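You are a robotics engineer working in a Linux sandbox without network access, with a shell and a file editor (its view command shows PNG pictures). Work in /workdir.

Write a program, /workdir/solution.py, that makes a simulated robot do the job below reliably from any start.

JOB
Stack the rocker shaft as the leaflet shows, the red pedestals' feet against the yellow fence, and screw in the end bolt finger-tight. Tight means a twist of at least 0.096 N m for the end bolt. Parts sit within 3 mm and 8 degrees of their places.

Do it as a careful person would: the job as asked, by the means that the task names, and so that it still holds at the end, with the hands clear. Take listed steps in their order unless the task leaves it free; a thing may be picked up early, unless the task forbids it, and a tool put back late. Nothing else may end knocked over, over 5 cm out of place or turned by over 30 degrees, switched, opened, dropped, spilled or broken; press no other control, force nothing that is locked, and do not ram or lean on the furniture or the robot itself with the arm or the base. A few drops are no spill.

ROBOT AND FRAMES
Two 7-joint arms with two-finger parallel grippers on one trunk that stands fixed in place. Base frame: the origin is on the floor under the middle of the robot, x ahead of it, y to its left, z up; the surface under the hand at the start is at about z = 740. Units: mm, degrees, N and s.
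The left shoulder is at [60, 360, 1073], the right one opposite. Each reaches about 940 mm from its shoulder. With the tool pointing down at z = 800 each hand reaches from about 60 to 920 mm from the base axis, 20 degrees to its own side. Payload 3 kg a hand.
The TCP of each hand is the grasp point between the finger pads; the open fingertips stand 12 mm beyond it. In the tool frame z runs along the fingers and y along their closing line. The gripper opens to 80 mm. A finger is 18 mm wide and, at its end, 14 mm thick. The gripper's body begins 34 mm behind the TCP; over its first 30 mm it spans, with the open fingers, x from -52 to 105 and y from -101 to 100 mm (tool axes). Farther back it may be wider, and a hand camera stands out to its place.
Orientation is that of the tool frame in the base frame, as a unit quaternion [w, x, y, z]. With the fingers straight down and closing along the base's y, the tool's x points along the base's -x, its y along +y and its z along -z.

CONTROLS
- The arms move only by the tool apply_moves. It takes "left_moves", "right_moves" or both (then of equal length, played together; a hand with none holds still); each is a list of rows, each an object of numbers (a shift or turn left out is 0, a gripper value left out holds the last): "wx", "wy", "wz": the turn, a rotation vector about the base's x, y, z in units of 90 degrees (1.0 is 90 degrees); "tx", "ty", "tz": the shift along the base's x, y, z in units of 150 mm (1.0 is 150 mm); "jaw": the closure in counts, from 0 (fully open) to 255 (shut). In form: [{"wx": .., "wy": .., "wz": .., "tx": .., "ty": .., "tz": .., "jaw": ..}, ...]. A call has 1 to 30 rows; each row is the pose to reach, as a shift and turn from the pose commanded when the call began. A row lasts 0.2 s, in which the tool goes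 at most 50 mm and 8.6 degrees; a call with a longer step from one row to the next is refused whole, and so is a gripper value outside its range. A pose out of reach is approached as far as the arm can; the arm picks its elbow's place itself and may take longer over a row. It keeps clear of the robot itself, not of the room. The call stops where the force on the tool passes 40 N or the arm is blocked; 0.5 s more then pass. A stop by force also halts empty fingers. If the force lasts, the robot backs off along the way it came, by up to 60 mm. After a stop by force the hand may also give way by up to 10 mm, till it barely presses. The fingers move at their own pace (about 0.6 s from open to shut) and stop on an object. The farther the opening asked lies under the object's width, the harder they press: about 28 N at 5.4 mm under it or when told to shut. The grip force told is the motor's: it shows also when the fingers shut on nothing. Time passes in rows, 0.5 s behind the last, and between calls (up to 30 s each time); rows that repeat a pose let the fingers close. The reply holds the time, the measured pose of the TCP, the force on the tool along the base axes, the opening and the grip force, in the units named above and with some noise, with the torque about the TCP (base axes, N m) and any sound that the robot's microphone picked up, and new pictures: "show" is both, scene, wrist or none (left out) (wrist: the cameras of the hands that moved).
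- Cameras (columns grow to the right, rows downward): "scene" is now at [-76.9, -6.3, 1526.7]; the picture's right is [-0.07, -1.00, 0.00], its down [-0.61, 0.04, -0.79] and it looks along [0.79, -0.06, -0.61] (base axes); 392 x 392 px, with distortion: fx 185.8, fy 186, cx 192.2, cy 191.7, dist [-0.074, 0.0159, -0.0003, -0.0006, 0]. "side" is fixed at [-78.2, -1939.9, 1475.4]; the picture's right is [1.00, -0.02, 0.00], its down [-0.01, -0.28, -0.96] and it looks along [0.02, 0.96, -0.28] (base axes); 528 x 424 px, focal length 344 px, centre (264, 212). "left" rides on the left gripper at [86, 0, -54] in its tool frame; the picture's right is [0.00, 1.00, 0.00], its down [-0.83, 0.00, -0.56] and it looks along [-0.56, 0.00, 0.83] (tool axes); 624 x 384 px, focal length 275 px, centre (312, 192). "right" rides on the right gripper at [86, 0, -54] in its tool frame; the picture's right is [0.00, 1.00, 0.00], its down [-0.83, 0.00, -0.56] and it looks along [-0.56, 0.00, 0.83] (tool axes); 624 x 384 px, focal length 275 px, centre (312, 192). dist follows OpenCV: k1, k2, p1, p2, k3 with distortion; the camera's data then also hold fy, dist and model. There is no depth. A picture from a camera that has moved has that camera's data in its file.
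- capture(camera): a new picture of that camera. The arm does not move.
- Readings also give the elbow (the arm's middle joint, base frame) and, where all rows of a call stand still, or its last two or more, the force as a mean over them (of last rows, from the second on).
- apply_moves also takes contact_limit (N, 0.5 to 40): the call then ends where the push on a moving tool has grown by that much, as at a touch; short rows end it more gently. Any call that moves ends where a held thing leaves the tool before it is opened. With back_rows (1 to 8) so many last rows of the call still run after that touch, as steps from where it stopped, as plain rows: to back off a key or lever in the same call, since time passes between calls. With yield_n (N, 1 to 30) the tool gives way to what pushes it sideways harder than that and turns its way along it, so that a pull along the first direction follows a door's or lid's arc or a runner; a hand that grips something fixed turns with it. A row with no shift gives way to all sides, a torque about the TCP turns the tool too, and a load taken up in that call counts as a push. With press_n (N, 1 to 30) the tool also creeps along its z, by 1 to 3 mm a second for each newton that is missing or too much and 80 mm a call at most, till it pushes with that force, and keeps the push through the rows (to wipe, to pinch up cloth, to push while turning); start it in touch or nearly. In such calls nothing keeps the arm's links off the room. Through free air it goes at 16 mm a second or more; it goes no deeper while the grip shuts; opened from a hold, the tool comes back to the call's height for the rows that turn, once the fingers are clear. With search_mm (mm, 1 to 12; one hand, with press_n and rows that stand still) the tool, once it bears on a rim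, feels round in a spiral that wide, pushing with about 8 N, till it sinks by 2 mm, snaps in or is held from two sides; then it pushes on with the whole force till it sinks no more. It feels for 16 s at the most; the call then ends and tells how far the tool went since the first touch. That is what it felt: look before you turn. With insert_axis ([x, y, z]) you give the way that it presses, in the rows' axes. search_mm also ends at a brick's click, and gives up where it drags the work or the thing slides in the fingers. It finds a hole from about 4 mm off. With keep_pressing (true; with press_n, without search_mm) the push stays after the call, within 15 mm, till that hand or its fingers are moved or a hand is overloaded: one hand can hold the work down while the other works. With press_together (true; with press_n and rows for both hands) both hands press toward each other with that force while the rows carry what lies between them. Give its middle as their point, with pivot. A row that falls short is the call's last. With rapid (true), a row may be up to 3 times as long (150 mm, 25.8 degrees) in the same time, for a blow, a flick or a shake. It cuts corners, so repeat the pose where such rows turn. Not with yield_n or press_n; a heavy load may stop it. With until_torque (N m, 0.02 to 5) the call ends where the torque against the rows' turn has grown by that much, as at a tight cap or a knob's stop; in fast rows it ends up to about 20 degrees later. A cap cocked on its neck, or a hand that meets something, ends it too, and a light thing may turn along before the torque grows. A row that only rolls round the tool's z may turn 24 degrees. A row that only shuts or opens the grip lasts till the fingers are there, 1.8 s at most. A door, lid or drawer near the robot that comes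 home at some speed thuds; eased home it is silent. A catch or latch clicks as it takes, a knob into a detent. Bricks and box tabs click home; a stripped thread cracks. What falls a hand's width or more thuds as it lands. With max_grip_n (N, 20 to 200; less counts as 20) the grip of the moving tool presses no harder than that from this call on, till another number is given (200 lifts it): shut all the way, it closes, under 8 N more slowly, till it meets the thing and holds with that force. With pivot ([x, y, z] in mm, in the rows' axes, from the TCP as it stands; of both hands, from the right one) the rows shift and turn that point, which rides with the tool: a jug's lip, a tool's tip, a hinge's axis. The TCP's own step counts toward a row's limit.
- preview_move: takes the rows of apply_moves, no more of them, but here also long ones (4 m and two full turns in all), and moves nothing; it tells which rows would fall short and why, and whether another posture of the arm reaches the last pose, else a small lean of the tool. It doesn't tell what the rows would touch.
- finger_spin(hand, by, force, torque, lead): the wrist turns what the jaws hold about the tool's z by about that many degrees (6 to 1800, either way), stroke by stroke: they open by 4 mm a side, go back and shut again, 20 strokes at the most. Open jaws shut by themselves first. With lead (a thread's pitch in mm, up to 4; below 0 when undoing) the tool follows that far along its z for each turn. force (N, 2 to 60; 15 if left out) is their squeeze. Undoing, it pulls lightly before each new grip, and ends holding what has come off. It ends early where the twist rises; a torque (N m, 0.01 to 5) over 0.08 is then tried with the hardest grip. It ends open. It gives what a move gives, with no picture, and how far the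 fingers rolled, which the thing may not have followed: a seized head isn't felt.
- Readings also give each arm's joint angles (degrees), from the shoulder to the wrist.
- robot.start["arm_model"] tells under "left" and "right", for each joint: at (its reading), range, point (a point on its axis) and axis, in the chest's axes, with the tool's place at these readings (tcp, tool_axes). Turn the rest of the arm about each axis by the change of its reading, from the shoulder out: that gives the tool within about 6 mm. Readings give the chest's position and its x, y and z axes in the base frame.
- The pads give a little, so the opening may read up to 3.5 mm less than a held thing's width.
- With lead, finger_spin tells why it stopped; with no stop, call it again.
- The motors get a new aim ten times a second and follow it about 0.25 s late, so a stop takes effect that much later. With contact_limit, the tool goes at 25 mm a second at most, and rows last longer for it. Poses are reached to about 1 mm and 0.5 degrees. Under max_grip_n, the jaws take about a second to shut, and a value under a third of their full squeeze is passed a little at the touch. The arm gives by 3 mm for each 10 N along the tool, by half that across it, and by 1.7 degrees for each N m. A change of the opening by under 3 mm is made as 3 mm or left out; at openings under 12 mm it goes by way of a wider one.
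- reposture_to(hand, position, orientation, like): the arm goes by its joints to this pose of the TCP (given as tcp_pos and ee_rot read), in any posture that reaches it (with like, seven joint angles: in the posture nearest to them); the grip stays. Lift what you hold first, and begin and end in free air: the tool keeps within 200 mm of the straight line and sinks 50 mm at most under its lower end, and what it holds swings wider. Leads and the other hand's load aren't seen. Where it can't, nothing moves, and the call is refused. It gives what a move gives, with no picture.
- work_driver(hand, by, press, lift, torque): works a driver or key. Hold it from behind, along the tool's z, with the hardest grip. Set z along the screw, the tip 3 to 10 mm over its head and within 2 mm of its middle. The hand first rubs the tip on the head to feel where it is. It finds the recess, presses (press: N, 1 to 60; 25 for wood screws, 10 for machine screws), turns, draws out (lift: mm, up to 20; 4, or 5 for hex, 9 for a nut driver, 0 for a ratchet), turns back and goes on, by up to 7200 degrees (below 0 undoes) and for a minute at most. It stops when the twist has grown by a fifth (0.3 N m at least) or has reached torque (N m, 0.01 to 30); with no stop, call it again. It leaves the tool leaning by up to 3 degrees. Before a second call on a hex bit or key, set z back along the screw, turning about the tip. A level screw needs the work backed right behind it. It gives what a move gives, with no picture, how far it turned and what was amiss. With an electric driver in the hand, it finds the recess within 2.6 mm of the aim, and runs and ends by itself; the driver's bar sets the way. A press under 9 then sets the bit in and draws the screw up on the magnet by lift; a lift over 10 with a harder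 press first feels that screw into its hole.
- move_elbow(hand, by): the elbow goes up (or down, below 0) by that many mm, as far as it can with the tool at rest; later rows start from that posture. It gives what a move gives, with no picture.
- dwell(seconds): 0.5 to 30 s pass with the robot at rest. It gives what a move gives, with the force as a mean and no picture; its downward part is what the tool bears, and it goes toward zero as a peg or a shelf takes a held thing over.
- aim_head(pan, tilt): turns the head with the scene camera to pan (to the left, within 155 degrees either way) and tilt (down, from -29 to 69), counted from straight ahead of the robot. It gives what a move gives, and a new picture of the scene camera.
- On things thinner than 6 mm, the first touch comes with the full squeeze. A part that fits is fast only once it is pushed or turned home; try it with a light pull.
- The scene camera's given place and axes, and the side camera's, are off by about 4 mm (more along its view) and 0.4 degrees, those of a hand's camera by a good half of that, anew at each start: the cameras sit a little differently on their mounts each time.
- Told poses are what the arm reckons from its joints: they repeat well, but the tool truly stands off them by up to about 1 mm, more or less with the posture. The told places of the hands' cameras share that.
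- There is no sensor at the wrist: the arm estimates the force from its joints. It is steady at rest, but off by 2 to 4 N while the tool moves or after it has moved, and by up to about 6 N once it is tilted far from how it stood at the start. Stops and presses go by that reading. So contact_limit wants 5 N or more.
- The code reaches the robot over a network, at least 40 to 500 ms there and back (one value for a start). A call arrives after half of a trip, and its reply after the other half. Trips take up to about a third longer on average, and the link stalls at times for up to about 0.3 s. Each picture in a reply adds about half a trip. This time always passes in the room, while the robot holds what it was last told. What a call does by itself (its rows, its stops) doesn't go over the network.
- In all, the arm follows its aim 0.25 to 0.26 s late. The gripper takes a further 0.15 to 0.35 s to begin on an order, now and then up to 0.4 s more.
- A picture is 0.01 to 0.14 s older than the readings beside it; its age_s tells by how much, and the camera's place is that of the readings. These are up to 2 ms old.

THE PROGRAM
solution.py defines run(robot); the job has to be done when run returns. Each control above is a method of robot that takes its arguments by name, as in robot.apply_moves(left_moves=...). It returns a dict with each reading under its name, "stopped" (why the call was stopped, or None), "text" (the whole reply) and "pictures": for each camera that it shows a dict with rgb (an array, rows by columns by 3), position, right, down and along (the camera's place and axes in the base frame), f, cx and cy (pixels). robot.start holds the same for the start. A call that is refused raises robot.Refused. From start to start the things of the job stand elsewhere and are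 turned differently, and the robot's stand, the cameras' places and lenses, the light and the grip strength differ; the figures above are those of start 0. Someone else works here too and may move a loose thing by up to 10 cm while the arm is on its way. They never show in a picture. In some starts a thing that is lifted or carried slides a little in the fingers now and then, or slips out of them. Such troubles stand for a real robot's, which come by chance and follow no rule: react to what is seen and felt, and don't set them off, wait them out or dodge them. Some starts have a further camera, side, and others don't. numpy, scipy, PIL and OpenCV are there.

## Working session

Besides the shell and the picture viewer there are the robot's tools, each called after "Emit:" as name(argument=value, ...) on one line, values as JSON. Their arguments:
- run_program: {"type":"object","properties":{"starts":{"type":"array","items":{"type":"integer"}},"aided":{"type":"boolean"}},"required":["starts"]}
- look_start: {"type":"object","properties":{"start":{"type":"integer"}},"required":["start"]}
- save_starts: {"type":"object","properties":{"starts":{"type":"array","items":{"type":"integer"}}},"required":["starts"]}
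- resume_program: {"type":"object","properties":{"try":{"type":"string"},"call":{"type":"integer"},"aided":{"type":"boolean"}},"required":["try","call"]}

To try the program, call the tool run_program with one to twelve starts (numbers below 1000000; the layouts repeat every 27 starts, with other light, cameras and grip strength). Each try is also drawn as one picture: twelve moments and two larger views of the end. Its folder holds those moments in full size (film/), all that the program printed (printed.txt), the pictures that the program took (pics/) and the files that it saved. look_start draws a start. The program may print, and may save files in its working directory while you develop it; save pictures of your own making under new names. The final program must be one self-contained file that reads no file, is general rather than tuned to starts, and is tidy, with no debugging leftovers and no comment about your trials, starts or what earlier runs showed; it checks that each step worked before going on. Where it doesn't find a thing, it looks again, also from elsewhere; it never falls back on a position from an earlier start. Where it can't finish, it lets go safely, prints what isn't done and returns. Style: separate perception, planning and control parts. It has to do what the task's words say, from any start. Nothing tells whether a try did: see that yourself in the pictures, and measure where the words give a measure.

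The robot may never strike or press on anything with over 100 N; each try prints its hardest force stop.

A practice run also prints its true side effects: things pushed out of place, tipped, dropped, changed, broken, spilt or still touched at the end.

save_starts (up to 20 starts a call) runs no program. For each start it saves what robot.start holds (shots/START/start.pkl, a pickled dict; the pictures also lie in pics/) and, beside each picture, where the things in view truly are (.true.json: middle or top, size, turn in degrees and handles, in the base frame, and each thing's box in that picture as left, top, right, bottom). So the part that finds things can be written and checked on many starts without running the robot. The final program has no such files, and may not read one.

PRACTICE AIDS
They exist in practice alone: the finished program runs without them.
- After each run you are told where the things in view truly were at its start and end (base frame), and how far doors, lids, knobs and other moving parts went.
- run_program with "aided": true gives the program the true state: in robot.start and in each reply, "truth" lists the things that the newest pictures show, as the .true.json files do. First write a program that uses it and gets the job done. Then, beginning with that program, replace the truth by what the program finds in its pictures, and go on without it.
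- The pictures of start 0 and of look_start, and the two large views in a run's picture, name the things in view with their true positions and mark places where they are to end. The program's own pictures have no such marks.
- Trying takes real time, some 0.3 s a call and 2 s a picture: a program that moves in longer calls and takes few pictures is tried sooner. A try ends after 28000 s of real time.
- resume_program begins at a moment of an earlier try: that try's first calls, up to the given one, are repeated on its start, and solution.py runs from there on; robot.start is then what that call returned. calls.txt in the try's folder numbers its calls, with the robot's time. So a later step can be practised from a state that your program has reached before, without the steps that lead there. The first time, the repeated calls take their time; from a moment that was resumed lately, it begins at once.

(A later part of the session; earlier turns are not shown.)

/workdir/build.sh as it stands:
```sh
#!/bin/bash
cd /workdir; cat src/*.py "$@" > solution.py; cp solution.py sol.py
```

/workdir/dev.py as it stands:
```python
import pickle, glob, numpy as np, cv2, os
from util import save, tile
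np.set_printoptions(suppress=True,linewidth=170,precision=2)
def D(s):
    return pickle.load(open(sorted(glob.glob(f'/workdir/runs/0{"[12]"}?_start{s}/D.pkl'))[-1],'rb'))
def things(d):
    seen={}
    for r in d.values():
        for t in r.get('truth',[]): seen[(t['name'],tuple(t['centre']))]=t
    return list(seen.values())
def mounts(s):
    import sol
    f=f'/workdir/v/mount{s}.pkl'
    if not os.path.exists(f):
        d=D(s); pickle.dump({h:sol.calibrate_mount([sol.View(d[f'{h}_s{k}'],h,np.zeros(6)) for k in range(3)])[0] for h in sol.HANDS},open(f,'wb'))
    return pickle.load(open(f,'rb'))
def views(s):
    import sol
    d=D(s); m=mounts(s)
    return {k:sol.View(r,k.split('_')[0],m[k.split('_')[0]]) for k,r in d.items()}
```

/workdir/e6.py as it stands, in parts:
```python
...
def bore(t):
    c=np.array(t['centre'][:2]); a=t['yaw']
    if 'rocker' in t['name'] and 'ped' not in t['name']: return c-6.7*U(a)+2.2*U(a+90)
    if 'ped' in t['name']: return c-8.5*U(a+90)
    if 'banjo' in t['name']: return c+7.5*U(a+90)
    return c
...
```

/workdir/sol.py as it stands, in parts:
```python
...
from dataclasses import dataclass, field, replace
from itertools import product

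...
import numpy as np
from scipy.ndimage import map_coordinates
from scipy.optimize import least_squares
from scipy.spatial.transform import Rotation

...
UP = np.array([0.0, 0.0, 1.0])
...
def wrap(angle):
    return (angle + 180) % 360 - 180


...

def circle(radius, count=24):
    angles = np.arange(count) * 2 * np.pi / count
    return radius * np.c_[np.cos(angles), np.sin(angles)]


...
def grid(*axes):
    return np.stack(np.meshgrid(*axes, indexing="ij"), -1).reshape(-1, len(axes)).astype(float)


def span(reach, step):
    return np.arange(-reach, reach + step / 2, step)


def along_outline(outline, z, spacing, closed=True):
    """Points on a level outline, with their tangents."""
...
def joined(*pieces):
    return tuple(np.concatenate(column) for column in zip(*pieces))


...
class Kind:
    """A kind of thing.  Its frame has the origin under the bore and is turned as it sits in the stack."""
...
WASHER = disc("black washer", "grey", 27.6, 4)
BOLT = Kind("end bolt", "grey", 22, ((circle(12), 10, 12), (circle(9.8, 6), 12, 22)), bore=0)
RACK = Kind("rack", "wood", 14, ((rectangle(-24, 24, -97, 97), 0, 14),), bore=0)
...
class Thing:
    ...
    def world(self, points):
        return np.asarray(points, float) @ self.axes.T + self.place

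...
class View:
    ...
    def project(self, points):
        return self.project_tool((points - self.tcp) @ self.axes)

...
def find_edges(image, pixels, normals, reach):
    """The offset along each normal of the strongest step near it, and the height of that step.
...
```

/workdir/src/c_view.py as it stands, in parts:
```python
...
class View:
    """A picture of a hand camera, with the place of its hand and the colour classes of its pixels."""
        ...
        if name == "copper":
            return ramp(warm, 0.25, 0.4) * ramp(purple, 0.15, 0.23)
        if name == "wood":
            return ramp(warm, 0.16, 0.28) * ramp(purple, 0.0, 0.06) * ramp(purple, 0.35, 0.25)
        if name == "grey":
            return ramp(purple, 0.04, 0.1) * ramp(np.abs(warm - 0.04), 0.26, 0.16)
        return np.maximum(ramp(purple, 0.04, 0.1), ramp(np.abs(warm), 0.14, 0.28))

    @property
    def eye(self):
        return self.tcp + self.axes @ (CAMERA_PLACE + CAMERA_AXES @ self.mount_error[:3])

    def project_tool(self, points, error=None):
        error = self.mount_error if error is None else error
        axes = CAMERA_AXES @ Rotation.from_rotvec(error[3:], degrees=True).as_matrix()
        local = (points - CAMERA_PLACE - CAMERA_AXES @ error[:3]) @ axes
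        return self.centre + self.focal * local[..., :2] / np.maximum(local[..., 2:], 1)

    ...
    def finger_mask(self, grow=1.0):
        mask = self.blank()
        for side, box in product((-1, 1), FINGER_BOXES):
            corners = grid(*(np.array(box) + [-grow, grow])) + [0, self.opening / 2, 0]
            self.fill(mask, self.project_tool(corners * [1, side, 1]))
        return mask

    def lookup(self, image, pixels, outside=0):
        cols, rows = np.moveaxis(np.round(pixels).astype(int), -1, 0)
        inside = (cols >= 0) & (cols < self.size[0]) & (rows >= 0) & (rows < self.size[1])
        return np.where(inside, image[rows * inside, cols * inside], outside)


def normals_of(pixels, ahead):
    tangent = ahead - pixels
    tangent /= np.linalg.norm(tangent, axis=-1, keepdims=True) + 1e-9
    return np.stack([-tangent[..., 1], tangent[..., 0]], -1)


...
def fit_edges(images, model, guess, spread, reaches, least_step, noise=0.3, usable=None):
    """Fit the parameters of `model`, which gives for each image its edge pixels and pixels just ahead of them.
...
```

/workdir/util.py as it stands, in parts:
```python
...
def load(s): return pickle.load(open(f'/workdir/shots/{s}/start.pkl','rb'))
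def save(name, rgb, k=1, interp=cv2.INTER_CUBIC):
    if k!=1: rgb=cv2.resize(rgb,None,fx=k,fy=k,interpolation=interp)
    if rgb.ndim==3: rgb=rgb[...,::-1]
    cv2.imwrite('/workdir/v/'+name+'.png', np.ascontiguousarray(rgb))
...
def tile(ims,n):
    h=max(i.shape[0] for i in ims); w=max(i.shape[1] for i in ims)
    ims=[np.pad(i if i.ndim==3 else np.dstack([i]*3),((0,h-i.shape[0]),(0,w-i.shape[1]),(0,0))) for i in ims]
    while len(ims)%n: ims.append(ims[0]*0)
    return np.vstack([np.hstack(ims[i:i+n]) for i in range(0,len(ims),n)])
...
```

View /workdir/v/a.png

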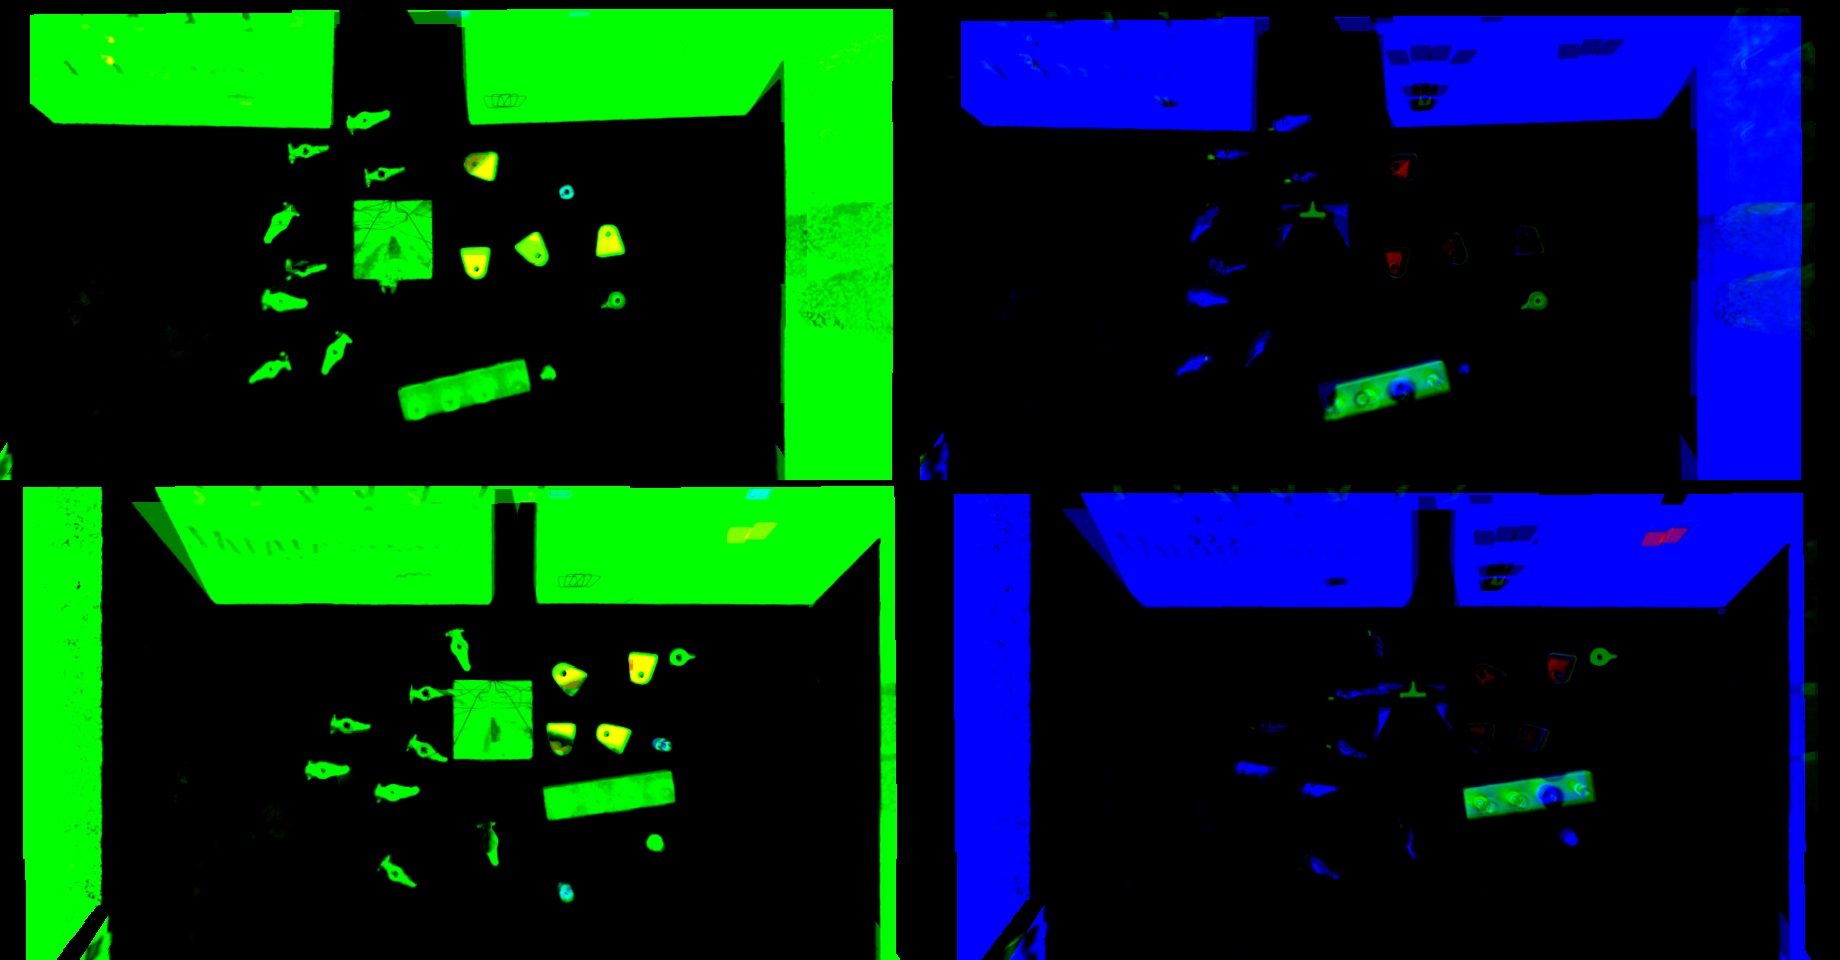

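```bash
cd /workdir && python3 - <<'E'
from dev import *
import sol
ims=[]
for s in (0,3,7,11,16,22):
    V=views(s)
    for k in ('left_t0','right_t1'):
        v=V[k]; t=V['left_t0'].tcp
        p=v.project(np.array([t[0]+65,t[1],1022.])).astype(int)
        im=v.rgb.astype(np.uint8)
        ims.append(cv2.resize(im[p[1]-36:p[1]+36,p[0]-36:p[0]+36],None,fx=3,fy=3,interpolation=cv2.INTER_CUBIC))
a=tile(ims,6)
ims=[]
for f in ('003_start0/rack','003_start0/rack2','015_start0/bolt_top','015_start0/side'):
    c=pickle.load(open(f'runs/{f}.pkl','rb')); ims.append(list(c['pictures'].values())[0]['rgb'])
save('a',np.vstack([a,np.pad(tile(ims,2),((0,0),(0,48),(0,0)))]))
E
```

```text
(no output)
```

View /workdir/v/a.png

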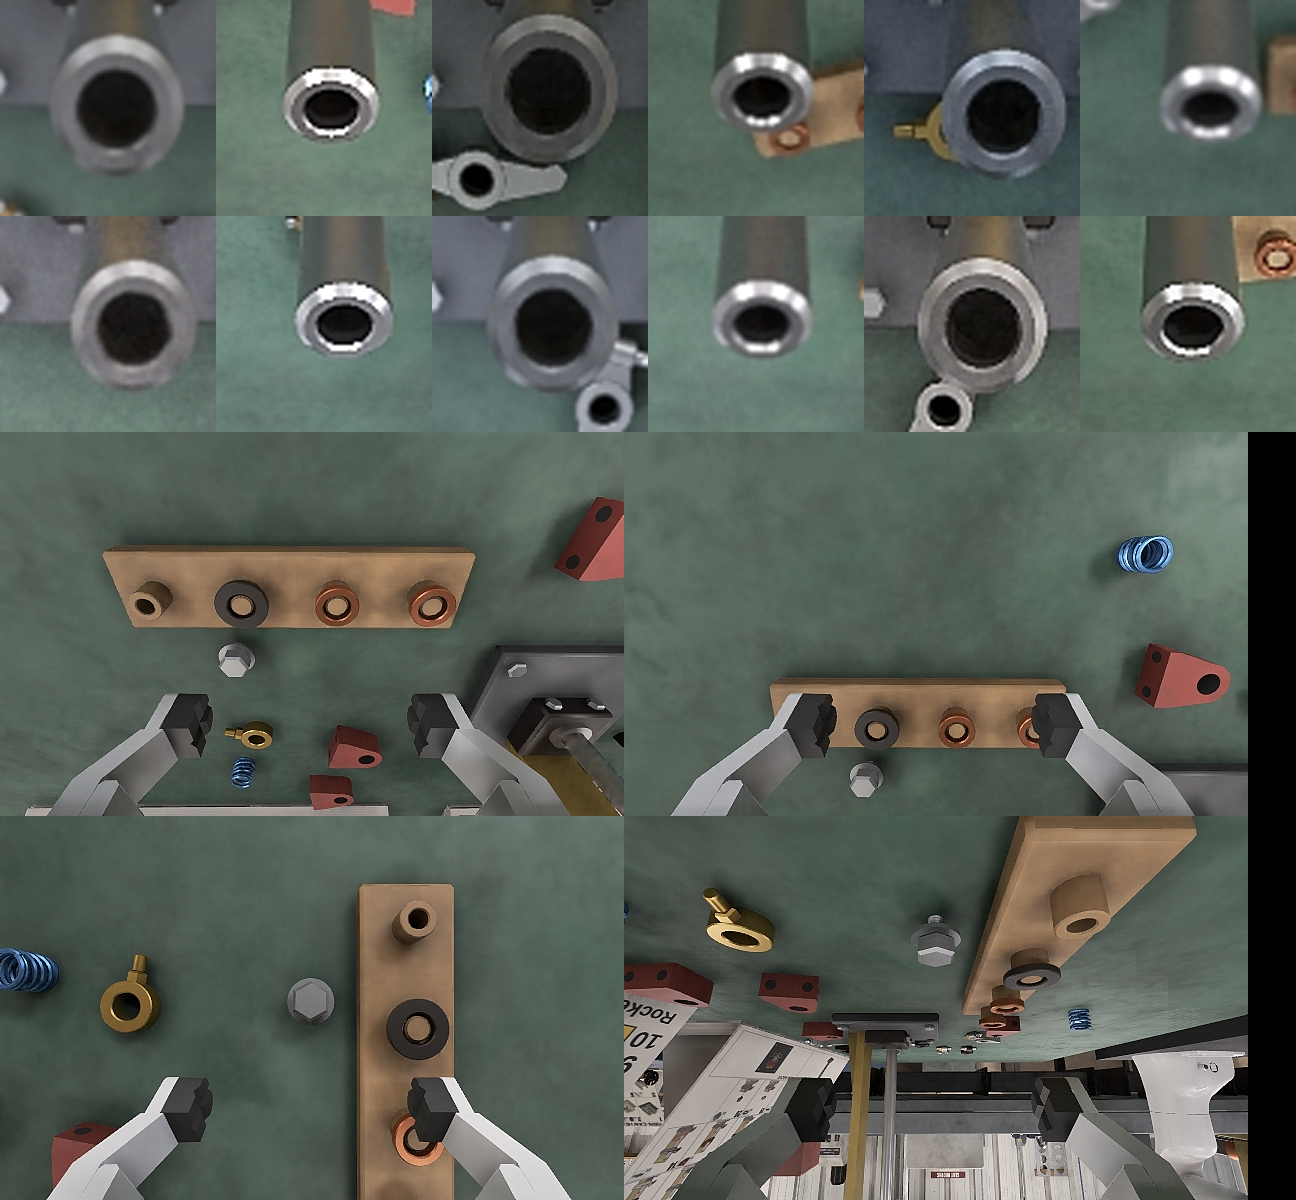

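```bash
cd /workdir
cat > src/d_fit.py <<'E'

# ======================================================================================================
# Perception: the exact pose of one thing
# ======================================================================================================


def visible_edges(thing, eye):
    """Points on the edges that a camera at `eye` sees of the thing, and their tangents, in the thing's frame."""
    eye = (eye - thing.place) @ thing.axes
    kind, pieces = thing.kind, []
    for outline, bottom, top in kind.slabs:
        points, tangents = along_outline(outline, top, 2.5)
        facing = np.cross(eye - points, tangents)[:, 2] > 0
        for z, open_to_eye in ((top, eye[2] > top), (bottom, eye[2] < bottom)):
            shown = facing | open_to_eye
            pieces.append((points[shown] + (z - top) * UP, tangents[shown]))
        sides = np.roll(outline, -1, 0) - outline
        facing = (eye[0] - outline[:, 0]) * sides[:, 1] > (eye[1] - outline[:, 1]) * sides[:, 0]
        for corner in outline[facing != np.roll(facing, 1)]:
            if np.linalg.norm(np.cross(eye, UP)) > 0.4 * abs(eye[2]):
                heights = np.arange(bottom + 1.5, top - 1, 2.5)
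                pieces.append((np.r_[corner, 0] + heights[:, None] * UP, np.tile(UP, (len(heights), 1))))
    if kind.bore:
        pieces.append(along_outline(circle(kind.bore / 0.995), kind.height, 2.5))
    for start, end, radius in kind.rods:
        start, axis = np.array(start, float), np.subtract(end, start)
        across = np.cross(axis, eye - start)
        shares = np.linspace(0.15, 0.85, max(3, int(np.linalg.norm(axis) / 2)))[:, None]
        for side in (-radius, radius):
            pieces.append((start + shares * axis + side * across / np.linalg.norm(across),
                           np.tile(axis / np.linalg.norm(axis), (len(shares), 1))))
    return joined(*pieces)


def match_thing(views, guess, shifts, yaws=(0,), tilts=(0,)):
    """Of these changes to the guessed pose, the one whose edges lie best on those of the pictures."""
    best = (-np.inf, guess)
    for yaw, tilt in product(yaws, tilts):
        thing, score = replace(guess, yaw=guess.yaw + yaw, tilt=guess.tilt + tilt), 0
        for view in views:
            points, tangents = visible_edges(thing, view.eye)
            normals = normals_of(*(view.project(thing.world(p)) for p in (points, points + 0.1 * tangents)))
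            pixels = view.project(thing.world(points) + shifts[:, None])
            doubled = np.c_[normals[:, 0] ** 2 - normals[:, 1] ** 2, 2 * normals[:, 0] * normals[:, 1]]
            score = score + sum(view.lookup(image, pixels) * share for image, share in zip(view.grain, doubled.T)).mean(1)
        if score.max() > best[0]:
            best = (score.max(), replace(thing, place=thing.place + shifts[score.argmax()]))
    return best[1], best[0] / len(views)


def fit_thing(views, guess, spread):
    """Fine pose of a thing; `spread` tells how far x, y, z, yaw and tilt may stray.  Also the share of edges found."""
    edges = [visible_edges(guess, view.eye) for view in views]

    def posed(change):
        return replace(guess, place=guess.place + change[:3], yaw=guess.yaw + change[3], tilt=guess.tilt + change[4])

    def model(change):
        thing = posed(change)
        return [(view.project(thing.world(points)), view.project(thing.world(points + 0.1 * tangents)))
                for view, (points, tangents) in zip(views, edges)]

    change, share = fit_edges([view.contrast for view in views], model, np.zeros(5), np.array(spread, float),
                              (3, 1.5, 1.5), 0.08, usable=lambda k, pixels: views[k].lookup(views[k].clear, pixels))
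    return posed(change), share
E
git mv 2>/dev/null; mv src/d_find.py src/e_find.py
python3 - <<'E'
s=open('/workdir/src/a_base.py').read()
s=s.replace("from itertools import product","from functools import cached_property\nfrom itertools import product")
open('/workdir/src/a_base.py','w').write(s)
s=open('/workdir/src/c_view.py').read()
s=s.replace('''    @property
    def eye(self):''','''    @cached_property
    def clear(self):
        """The pixels that no finger covers."""
        return self.finger_mask() == 0

    @cached_property
    def contrast(self):
        """Channels in which a step tells an edge: lightness, and with more weight the hue."""
        return np.dstack([self.light, 2.5 * self.purple, 1.5 * self.warm]).astype(np.float32)

    @cached_property
    def grain(self):
        """For each pixel the direction across its edge, as cosine and sine of twice the angle; 0 if it is plain."""
        smooth = cv2.GaussianBlur(self.contrast, (0, 0), 0.7)
        across, down = (cv2.Sobel(smooth, -1, *order) / 8 for order in ((1, 0), (0, 1)))
        parts = (across * across - down * down).sum(2), (2 * across * down).sum(2)
        strength = np.hypot(*parts)
        return [part * self.clear / (strength + 0.04 * np.sqrt(strength) + 0.001) for part in parts]

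    @property
    def eye(self):''')
open('/workdir/src/c_view.py','w').write(s)
E
cat >> dev.py <<'E'
def overlay(view,things,k=3,box=None,R=None):
    import sol
    im=cv2.resize((255*(view.rgb/255)**.75).astype(np.uint8),None,fx=k,fy=k,interpolation=cv2.INTER_CUBIC)
    for t,col in zip(things,[(255,0,0),(0,255,255),(255,255,0)]*20):
        px=view.project(t.world(sol.visible_edges(t,view.eye)[0]))
        for p in px: cv2.circle(im,tuple(np.round((p+.5)*k-.5).astype(int).tolist()),1,col,-1)
    if R:
        c=np.round(view.project(things[0].world([0,0,things[0].kind.height/2]))*k).astype(int); R=np.array(R)*k
        im=np.pad(im,((R[1],R[1]),(R[0],R[0]),(0,0)))[max(c[1],0):c[1]+2*R[1],max(c[0],0):c[0]+2*R[0]]
    return im
def U(a): return np.array([np.cos(np.radians(a)),np.sin(np.radians(a))])
def true_thing(t):
    import sol
    n=t['name']; c=np.array(t['centre'],float); y=t['yaw']
    K={'exhaust rocker':sol.BLACK_ROCKER,'intake rocker':sol.SILVER_ROCKER,'rocker pedestal':sol.PEDESTAL,'oil feed banjo':sol.BANJO,'spacer spring':sol.SPRING,'copper ring':sol.RING,'thrust washer':sol.WASHER}.get(n,sol.BOLT if 'bolt' in n else None)
    if K is None: return None
    if n.endswith('rocker'): c[:2]+=-5*U(y)+2.2*U(y+90)
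    if 'pedestal' in n: c[:2]-=8.5*U(y+90)
    if 'banjo' in n: c[:2]+=7.5*U(y+90)
    c[2]=t['foot_top_z'][0]
    return sol.Thing(K,c,sol.wrap(y+90),t['tilt'])
E0=dict(right=np.array([.72,1.32,-6.88,0,.04,.02]),left=np.array([.42,-.79,.85,-.17,.03,-.39]))
def pview(path):
    import sol
    d=pickle.load(open('/workdir/runs/'+path+'.pkl','rb')); h=list(d['pictures'])[0]
    return sol.View(d,h,mounts(0)[h]),d
E
./build.sh; cat > t4.py <<'E'
from dev import *
import sol,time
from sol import *
ims=[]
for f in 'r1_a r2_a p1_a b1_a s1_a c1_a w1_a r1_b p1_b'.split():
    v,d=pview('008_start0/'+f)
    ts=[true_thing(t) for t in d['truth']]; t=min([t for t in ts if t],key=lambda t:np.linalg.norm(t.place-v.tcp))
    t0=time.time()
    m,sc=match_thing([v],t,grid(span(4,1),span(4,1),span(4,1)),span(6,3) if not t.kind.round else (0,)); g,sh=fit_thing([v],m,(3,3,3,5 if not t.kind.round else .01,3))
    print(f,t.kind.name,'tcp',v.tcp,'truth',t.place,t.yaw,t.tilt,'err',g.place-t.place,round(g.yaw-t.yaw,1),round(g.tilt,1),'sc %.2f sh %.2f'%(sc,sh),'%.2fs'%(time.time()-t0))
    ims.append(overlay(v,[g],3,R=(85,65)))
save('a',tile(ims,3))
E
python3 t4.py
```

```text
Traceback (most recent call last):
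  File "/workdir/t4.py", line 9, in <module>
    m,sc=match_thing([v],t,grid(span(4,1),span(4,1),span(4,1)),span(6,3) if not t.kind.round else (0,)); g,sh=fit_thing([v],m,(3,3,3,5 if not t.kind.round else .01,3))
                                                                                                              ~~~~~~~~~^^^^^^^^^^^^^^^^^^^^^^^^^^^^^^^^^^^^^^^^^^^^^^^^
  File "/workdir/sol.py", line 433, in fit_thing
    change, share = fit_edges([view.contrast for view in views], model, np.zeros(5), np.array(spread, float),
                    ~~~~~~~~~^^^^^^^^^^^^^^^^^^^^^^^^^^^^^^^^^^^^^^^^^^^^^^^^^^^^^^^^^^^^^^^^^^^^^^^^^^^^^^^^
  File "/workdir/sol.py", line 324, in fit_edges
    seen &= usable(k, pixels)
numpy._core._exceptions._UFuncOutputCastingError: Cannot cast ufunc 'bitwise_and' output from dtype('int64') to dtype('bool') with casting rule 'same_kind'
```

View /workdir/v/a.png

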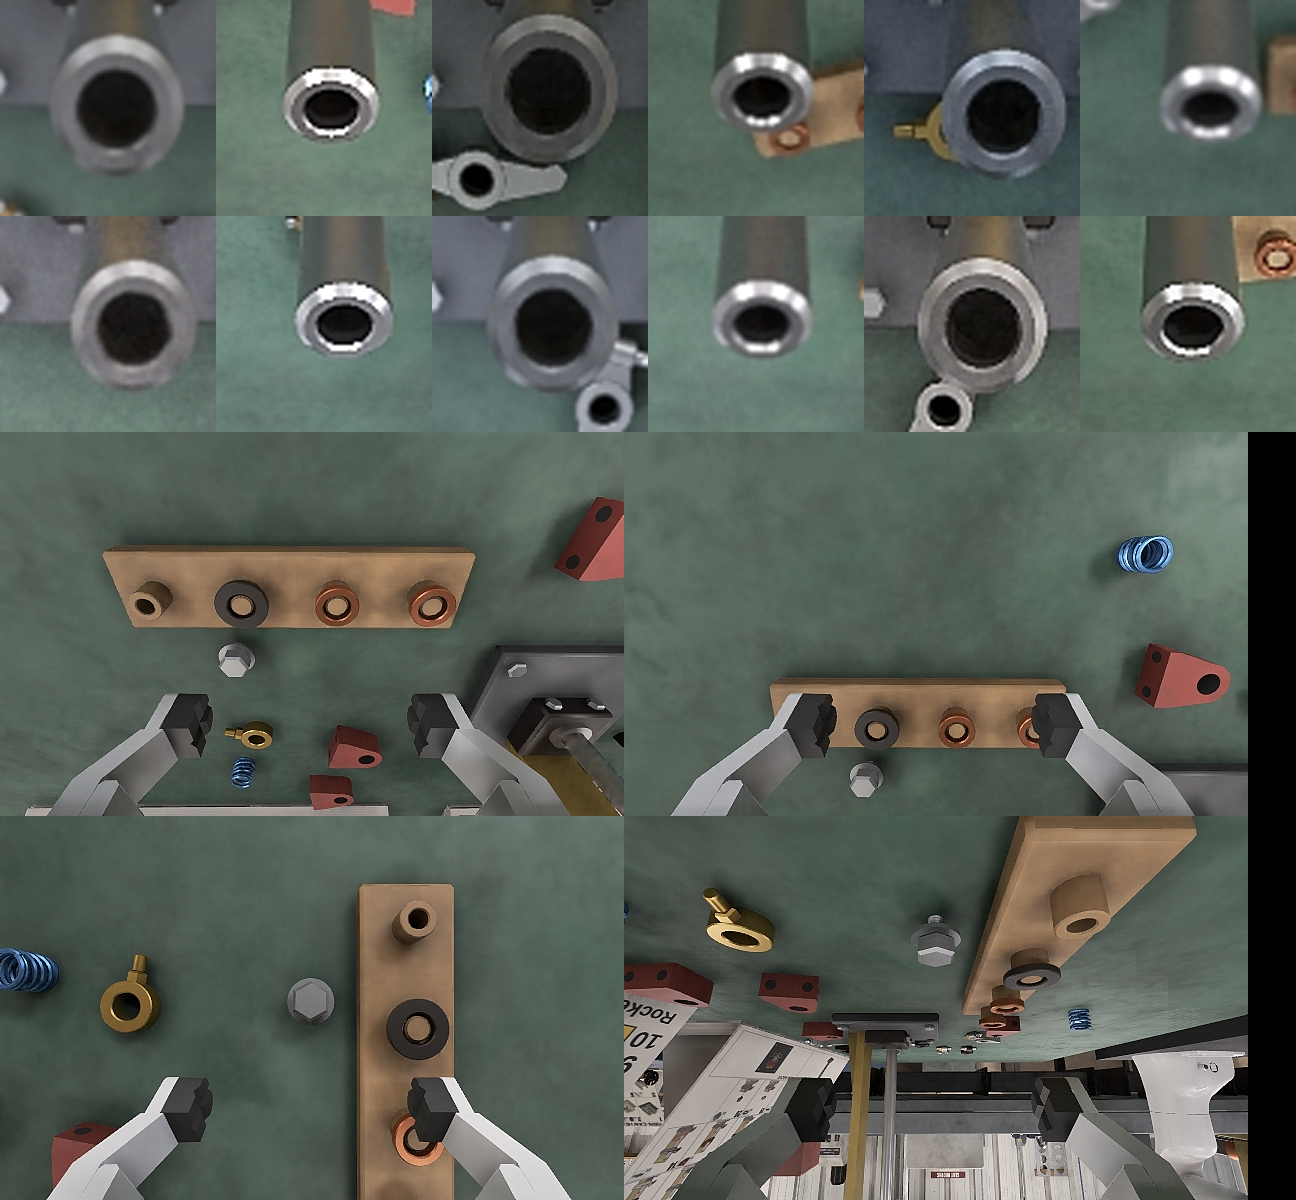

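```bash
cd /workdir && python3 - <<'E'
s=open('/workdir/src/c_view.py').read()
s=s.replace("def lookup(self, image, pixels, outside=0):","def lookup(self, image, pixels):\n        \"\"\"The image's values at these pixels; zero outside it.\"\"\"").replace("return np.where(inside, image[rows * inside, cols * inside], outside)","return image[rows * inside, cols * inside] * inside")
open('/workdir/src/c_view.py','w').write(s)
E
./build.sh; sed -i "s#pview('008_start0/'+f)#pview(f)#; s#for f in 'r1_a.*#for f in ['013_start0/'+n for n in 'r2_a p1_a s1_a c1_a'.split()]+['010_start0/r1_a']+['008_start0/'+n for n in 'b1_a w1_a r3_a r1_a'.split()]:#" t4.py; python3 t4.py
```

```text
013_start0/r2_a silver rocker tcp [ 709.8   -5.6 1039.7] truth [ 709.29   -0.04 1026.  ] -1.0 0 err [-1.14 -1.11 -1.54] -0.9 2.0 sc 0.32 sh 0.40 0.23s
013_start0/p1_a red pedestal tcp [ 727.6   -0.7 1043.9] truth [ 709.5   -1.  1026. ] 0.0 0 err [-0.22  0.3  -0.93] 0.0 0.5 sc 0.59 sh 0.95 0.13s
013_start0/s1_a blue spring tcp [ 709.4   -0.4 1040.5] truth [ 709.    0. 1026.] 34.0 0 err [-1.42 -1.18 -3.44] 0.0 0.7 sc 0.36 sh 0.80 0.09s
013_start0/c1_a copper ring tcp [ 709.6   -0.7 1034.1] truth [ 710.   -1. 1026.] 93.0 0 err [-1.74  0.51 -2.49] 0.0 -4.2 sc 0.49 sh 0.59 0.08s
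010_start0/r1_a black rocker tcp [ 710.    -7.1 1039.6] truth [ 710.2   -2.  1026. ] 0.0 0 err [-3.37 -0.11 -2.2 ] -1.5 2.4 sc 0.35 sh 0.46 0.19s
008_start0/b1_a brass banjo tcp [ 710.2   -0.7 1059.8] truth [ 710.56   -0.91 1045.  ] -173.0 1 err [-1.17  0.21 -1.27] -0.4 0.7 sc 0.47 sh 0.69 0.10s
008_start0/w1_a red pedestal tcp [ 709.6   -0.2 1059.5] truth [709.51  -0.7  841.  ] -2.0 0 err [-0.78  0.71  0.61] 0.5 3.8 sc 0.49 sh 0.73 0.11s
008_start0/r3_a silver rocker tcp [ 709.7   -0.1 1059.7] truth [ 709.94    5.11 1044.  ] 3.0 1 err [-1.06 -3.09 -0.86] 2.4 1.2 sc 0.39 sh 0.34 0.18s
008_start0/r1_a black rocker tcp [ 709.8   -0.2 1059.5] truth [ 709.76    4.17 1038.  ] 5.0 1 err [-0.46 -1.65 -0.48] 0.5 2.5 sc 0.45 sh 0.45 0.20s
```

View /workdir/v/a.png

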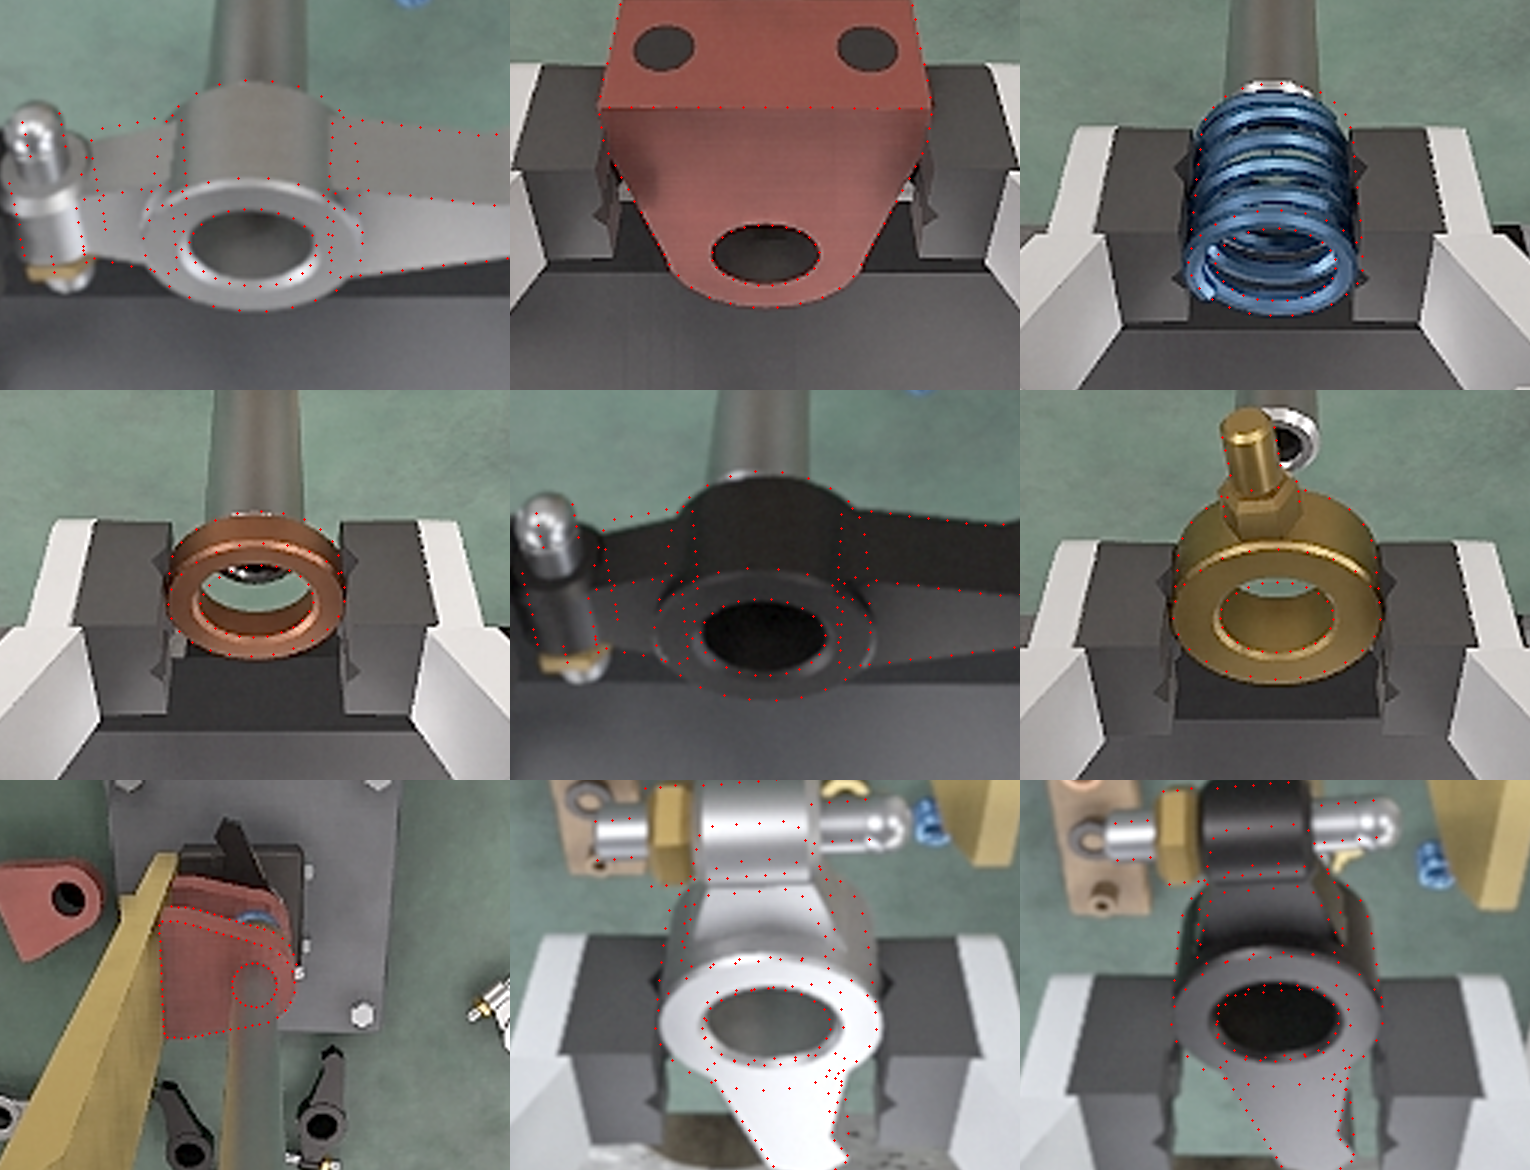

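```bash
cd /workdir && python3 - <<'E'
s=open('/workdir/src/d_fit.py').read()
s=s.replace("""        pieces.append(along_outline(circle(kind.bore / 0.995), kind.height, 2.5))
""","""        pieces.append(along_outline(circle(kind.bore), kind.slabs[0][2], 2.5))
""")
s=s.replace("""    return joined(*pieces)


def match""","""    points, tangents = joined(*pieces)
    shown = ~hidden(kind, points, eye)
    return points[shown], tangents[shown]


def match""")
s=s.replace('''def visible_edges(''','''def hidden(kind, points, eye):
    """Which points the thing itself covers, all in the thing's frame."""
    rays = (eye - points) / np.linalg.norm(eye - points, axis=1, keepdims=True)
    spots = points[:, None] + np.array([0.3, 1.5, 3, 5, 8, 12, 17])[:, None] * rays[:, None]
    covered = np.zeros(spots.shape[:2], bool)
    for outline, bottom, top in kind.slabs:
        hull = ConvexHull(outline).equations
        inside = (spots[..., :2] @ hull[:, :2].T + hull[:, 2]).max(-1) < -0.3
        covered |= inside & (spots[..., 2] > bottom - 0.01) & (spots[..., 2] < top + 0.01)
    above = points[:, 2:] > kind.slabs[0][2] - 0.01
    return (covered & ~above).any(1)


def visible_edges(''')
open('/workdir/src/d_fit.py','w').write(s)
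s=open('/workdir/src/a_base.py').read()
s=s.replace("from scipy.ndimage import map_coordinates\n","").replace("from scipy.spatial.transform","from scipy.spatial import ConvexHull\nfrom scipy.spatial.transform")
s=s.replace("    return radius * np.c_[np.cos(angles), np.sin(angles)]","    return radius / np.cos(np.pi / count) * np.c_[np.cos(angles), np.sin(angles)]").replace("def circle(radius, count=24):\n",'def circle(radius, count=24):\n    """A regular polygon whose sides touch the circle."""\n')
open('/workdir/src/a_base.py','w').write(s)
s=open('/workdir/src/b_parts.py').read()
s=s.replace("circle(9.8, 6)","circle(8.5, 6)")
open('/workdir/src/b_parts.py','w').write(s)
E
./build.sh; cat > t5.py <<'E'
from dev import *
import sol,time,sys
from sol import *
def rocker(p):
    return Kind('r','any',14,((circle(p[0]),p[1],14-p[1]),(np.array([[-p[2],-9],[p[3],p[4]],[p[5],p[6]],[p[7],p[8]],[p[9],p[10]],[p[11],-9]]),p[12],14-p[12]),(np.array([[p[13],9],[p[14],20],[-p[14],20],[-p[13],9]]),p[12],14-p[12])),
      (((-5.5,p[15],7),(5.5,p[15],7),p[16]),((6,p[15],7),(12,p[15],7),p[17]),((-16,p[15],7),(-11,p[15],7),p[17])),bore=p[18])
def ring(h): return lambda p: Kind('c','any',h,((circle(p[0]),p[1],h-p[1]),),bore=p[2],round=True)
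def banjo(p): return Kind('b','any',10,((circle(p[0]),p[1],10-p[1]),),(((-19,0,5),(-14,0,5),p[3]),((-28,0,5),(-20,0,5),p[4])),bore=p[2])
jobs={'rocker':(rocker,[12.5,1,8.5,-2.2,-36.1,3.6,-39.1,8.3,-34.2,5.9,-28,8.7,2,8.5,5.2,24,4.8,2,7.2],'013/r2_a 013/r2_top 013/r2_b 013/r2_d 010/r1_a 010/r1_top 010/r1_b 010/r1_d 008/r3_a 008/r1_a 008/r2_a'),
'ring':(ring(5),[11.3,.5,7.2],'013/c1_a 013/c1_top 013/c1_b 008/c1_a 003/rack'),'washer':(ring(4),[13.8,.5,7.2],'003/rack 015/bolt_top 015/rack_top 003/rack2'),'banjo':(banjo,[13.3,.8,7.2,4.6,3],'013/b1_top 008/b1_a 015/banjo_top 003/banjo'),'spring':(ring(20),[10.5,1,7.5],'013/s1_a 013/s1_top 013/s1_b 008/s1_a 013/s1_d')}
ims=[]
for name in sys.argv[1:]:
    mk,p0,fs=jobs[name]; V=[];T=[];G=[]
    for f in fs.split():
        v,d=pview(f.replace('/','_start0/'))
        ts=[t for t in map(true_thing,d.get('truth') or [t for t in pview('015_start0/rack_top')[1]['truth']]) if t and name in t.kind.name]
        if not ts: print('none',f); continue
        t=min(ts,key=lambda t:np.linalg.norm(t.place-v.tcp)); t=replace(t,kind=mk(p0),tilt=0)
        m,_=match_thing([v],t,grid(span(1.5,.5),span(1.5,.5),span(1,1)),span(2,1)); V.append(v);T.append(t);G.append(np.r_[m.place-t.place,m.yaw-t.yaw,0])
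    n=len(p0); x=np.r_[p0,np.ravel(G)]
    def things_(x): k=mk(x[:n]); return [replace(t,kind=k,place=t.place+c[:3],yaw=t.yaw+c[3],tilt=c[4]) for t,c in zip(T,x[n:].reshape(-1,5))]
    import scipy.spatial as sp
    for it in range(4):
        obs=[]
        for v,t in zip(V,things_(x)):
            P,Tn=visible_edges(t,v.eye); px=v.project(t.world(P)); nn=normals_of(px,v.project(t.world(P+.1*Tn))); o,hh=find_edges(v.contrast,px,nn,3 if it<2 else 1.5); ok=(hh>.08)&v.lookup(v.clear,px); obs.append((px[ok]+o[ok,None]*nn[ok],px[ok]))
        def res(x):
            r=[]
            for v,t,(e,_) in zip(V,things_(x),obs):
                P,Tn=visible_edges(t,v.eye); px=v.project(t.world(P)); nn=normals_of(px,v.project(t.world(P+.1*Tn))); i=sp.cKDTree(px).query(e)[1]; m=((e-px[i])*nn[i]).sum(1)/.4; r.append(np.sign(m)*np.sqrt(2*np.log1p(m*m/2))*.4)
            return np.r_[np.concatenate(r),(x[:n]-p0)/1.5,(x[n:].reshape(-1,5)/[.7,.7,.7,1,1]).ravel()]
        for _ in range(2):
            r0=res(x); J=[]
            for j in range(n): dx=np.zeros(len(x)); dx[j]=.05; J.append((res(x+dx)-res(x-dx))/.1)
            J=list(J)+[None]*(len(x)-n); idx=np.cumsum([0]+[len(e) for e,_ in obs])
            for j in range(5):
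                dx=np.zeros(len(x)); dx[n+j::5]=.05; dd=(res(x+dx)-res(x-dx))/.1
                for k in range(len(V)):
                    c=np.zeros(len(r0)); c[idx[k]:idx[k+1]]=dd[idx[k]:idx[k+1]]; q=idx[-1]+n+5*k+j; c[q]=dd[q]; J[n+5*k+j]=c
            x=x-np.linalg.lstsq(np.array(J).T,r0,rcond=None)[0]
    print(name,x[:n]); print(x[n:].reshape(-1,5).round(1).tolist())
    ims+=[overlay(v,[t],3,R=(105,55)) for v,t in list(zip(V,things_(x)))[:(5 if name=='rocker' else 1)]]
save('a',tile(ims,3))
E
time python3 t5.py rocker ring washer banjo spring
```

```text
rocker [ 12.44   0.76   8.81  -2.23 -35.84   3.93 -38.86   8.61 -33.9    6.24 -27.6    8.97   2.2    8.7    5.24  24.04   4.31   1.98   6.69]
[[0.7, -0.9, -0.2, -0.4, 0.2], [0.3, 0.4, 0.5, -0.3, -0.1], [0.2, -0.6, 0.7, 0.1, 0.9], [-0.5, -0.4, 0.1, 1.0, -0.8], [-0.5, -0.3, -0.0, -0.1, 0.2], [0.1, 0.3, 0.3, -0.6, 0.3], [0.4, 0.0, -0.4, -0.3, 1.1], [-0.4, -0.4, -0.7, -0.0, -0.5], [-0.3, -0.8, 0.7, 0.0, 0.4], [-0.1, -0.9, -0.0, 0.0, 0.3], [-1.0, 0.4, 0.5, 0.5, -0.7]]Traceback (most recent call last):
  File "/workdir/t5.py", line 15, in <module>
    v,d=pview(f.replace('/','_start0/'))
        ~~~~~^^^^^^^^^^^^^^^^^^^^^^^^^^^
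  File "/workdir/dev.py", line 46, in pview
    return sol.View(d,h,mounts(0)[h]),d
           ~~~~~~~~^^^^^^^^^^^^^^^^^^
  File "/workdir/sol.py", line 196, in __init__
    self.tcp = np.array(reply[hand + "_tcp_pos"], float)
                        ~~~~~^^^^^^^^^^^^^^^^^^^
KeyError: 'right_tcp_pos'

real	0m20.156s
user	0m20.881s
sys	0m0.256s
```

```bash
cd /workdir && sed -i 's# 003/rack2##; s#003/rack 015#015#; s# 003/rack##; s# 003/banjo##' t5.py && python3 t5.py rocker ring washer banjo spring | cut -c1-250
```

```text
rocker [ 12.44   0.76   8.81  -2.23 -35.84   3.93 -38.86   8.61 -33.9    6.24 -27.6    8.97   2.2    8.7    5.24  24.04   4.31   1.98   6.69]
[[0.7, -0.9, -0.2, -0.4, 0.2], [0.3, 0.4, 0.5, -0.3, -0.1], [0.2, -0.6, 0.7, 0.1, 0.9], [-0.5, -0.4, 0.1, 1.0, -0.8], [-0.5, -0.3, -0.0, -0.1, 0.2], [0.1, 0.3, 0.3, -0.6, 0.3], [0.4, 0.0, -0.4, -0.3, 1.1], [-0.4, -0.4, -0.7, -0.0, -0.5], [-0.3, -0.8,
ring [11.48  0.67  7.11]
[[0.4, 0.3, -0.4, -0.0, 0.0], [0.1, -0.6, -0.2, -0.0, 0.0], [0.3, -0.6, 0.0, -0.0, 0.1], [0.3, -0.3, -0.1, -0.0, 0.1]]
none 015/bolt_top
none 015/rack_topTraceback (most recent call last):
  File "/workdir/t5.py", line 33, in <module>
    r0=res(x); J=[]
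  File "/workdir/t5.py", line 31, in res
    return np.r_[np.concatenate(r),(x[:n]-p0)/1.5,(x[n:].reshape(-1,5)/[.7,.7,.7,1,1]).ravel()]
                 ~~~~~~~~~~~~~~^^^
ValueError: need at least one array to concatenate
```

```bash
cd /workdir && python3 t5.py banjo spring rocker| cut -c1-150
```

```text
banjo [13.45  0.68  7.04  4.31  2.71]
[[0.5, -0.5, -0.2, -0.3, -0.2], [0.3, 0.2, 0.5, 0.3, -1.5], [0.3, -0.5, -0.0, -0.2, -0.4]]
spring [10.31  1.27  7.38]
[[0.9, -0.5, -0.8, -0.0, -0.3], [0.5, -0.2, 0.2, 0.0, 0.3], [1.6, -0.5, 0.8, -0.0, 0.6], [0.2, 0.0, -0.4, 0.0, 0.6], [-0.2, 0.0, -0.4, -0.0, -0.1]]
rocker [ 12.44   0.76   8.81  -2.23 -35.84   3.93 -38.86   8.61 -33.9    6.24 -27.6    8.97   2.2    8.7    5.24  24.04   4.31   1.98   6.69]
[[0.7, -0.9, -0.2, -0.4, 0.2], [0.3, 0.4, 0.5, -0.3, -0.1], [0.2, -0.6, 0.7, 0.1, 0.9], [-0.5, -0.4, 0.1, 1.0, -0.8], [-0.5, -0.3, -0.0, -0.1, 0.2], [
```

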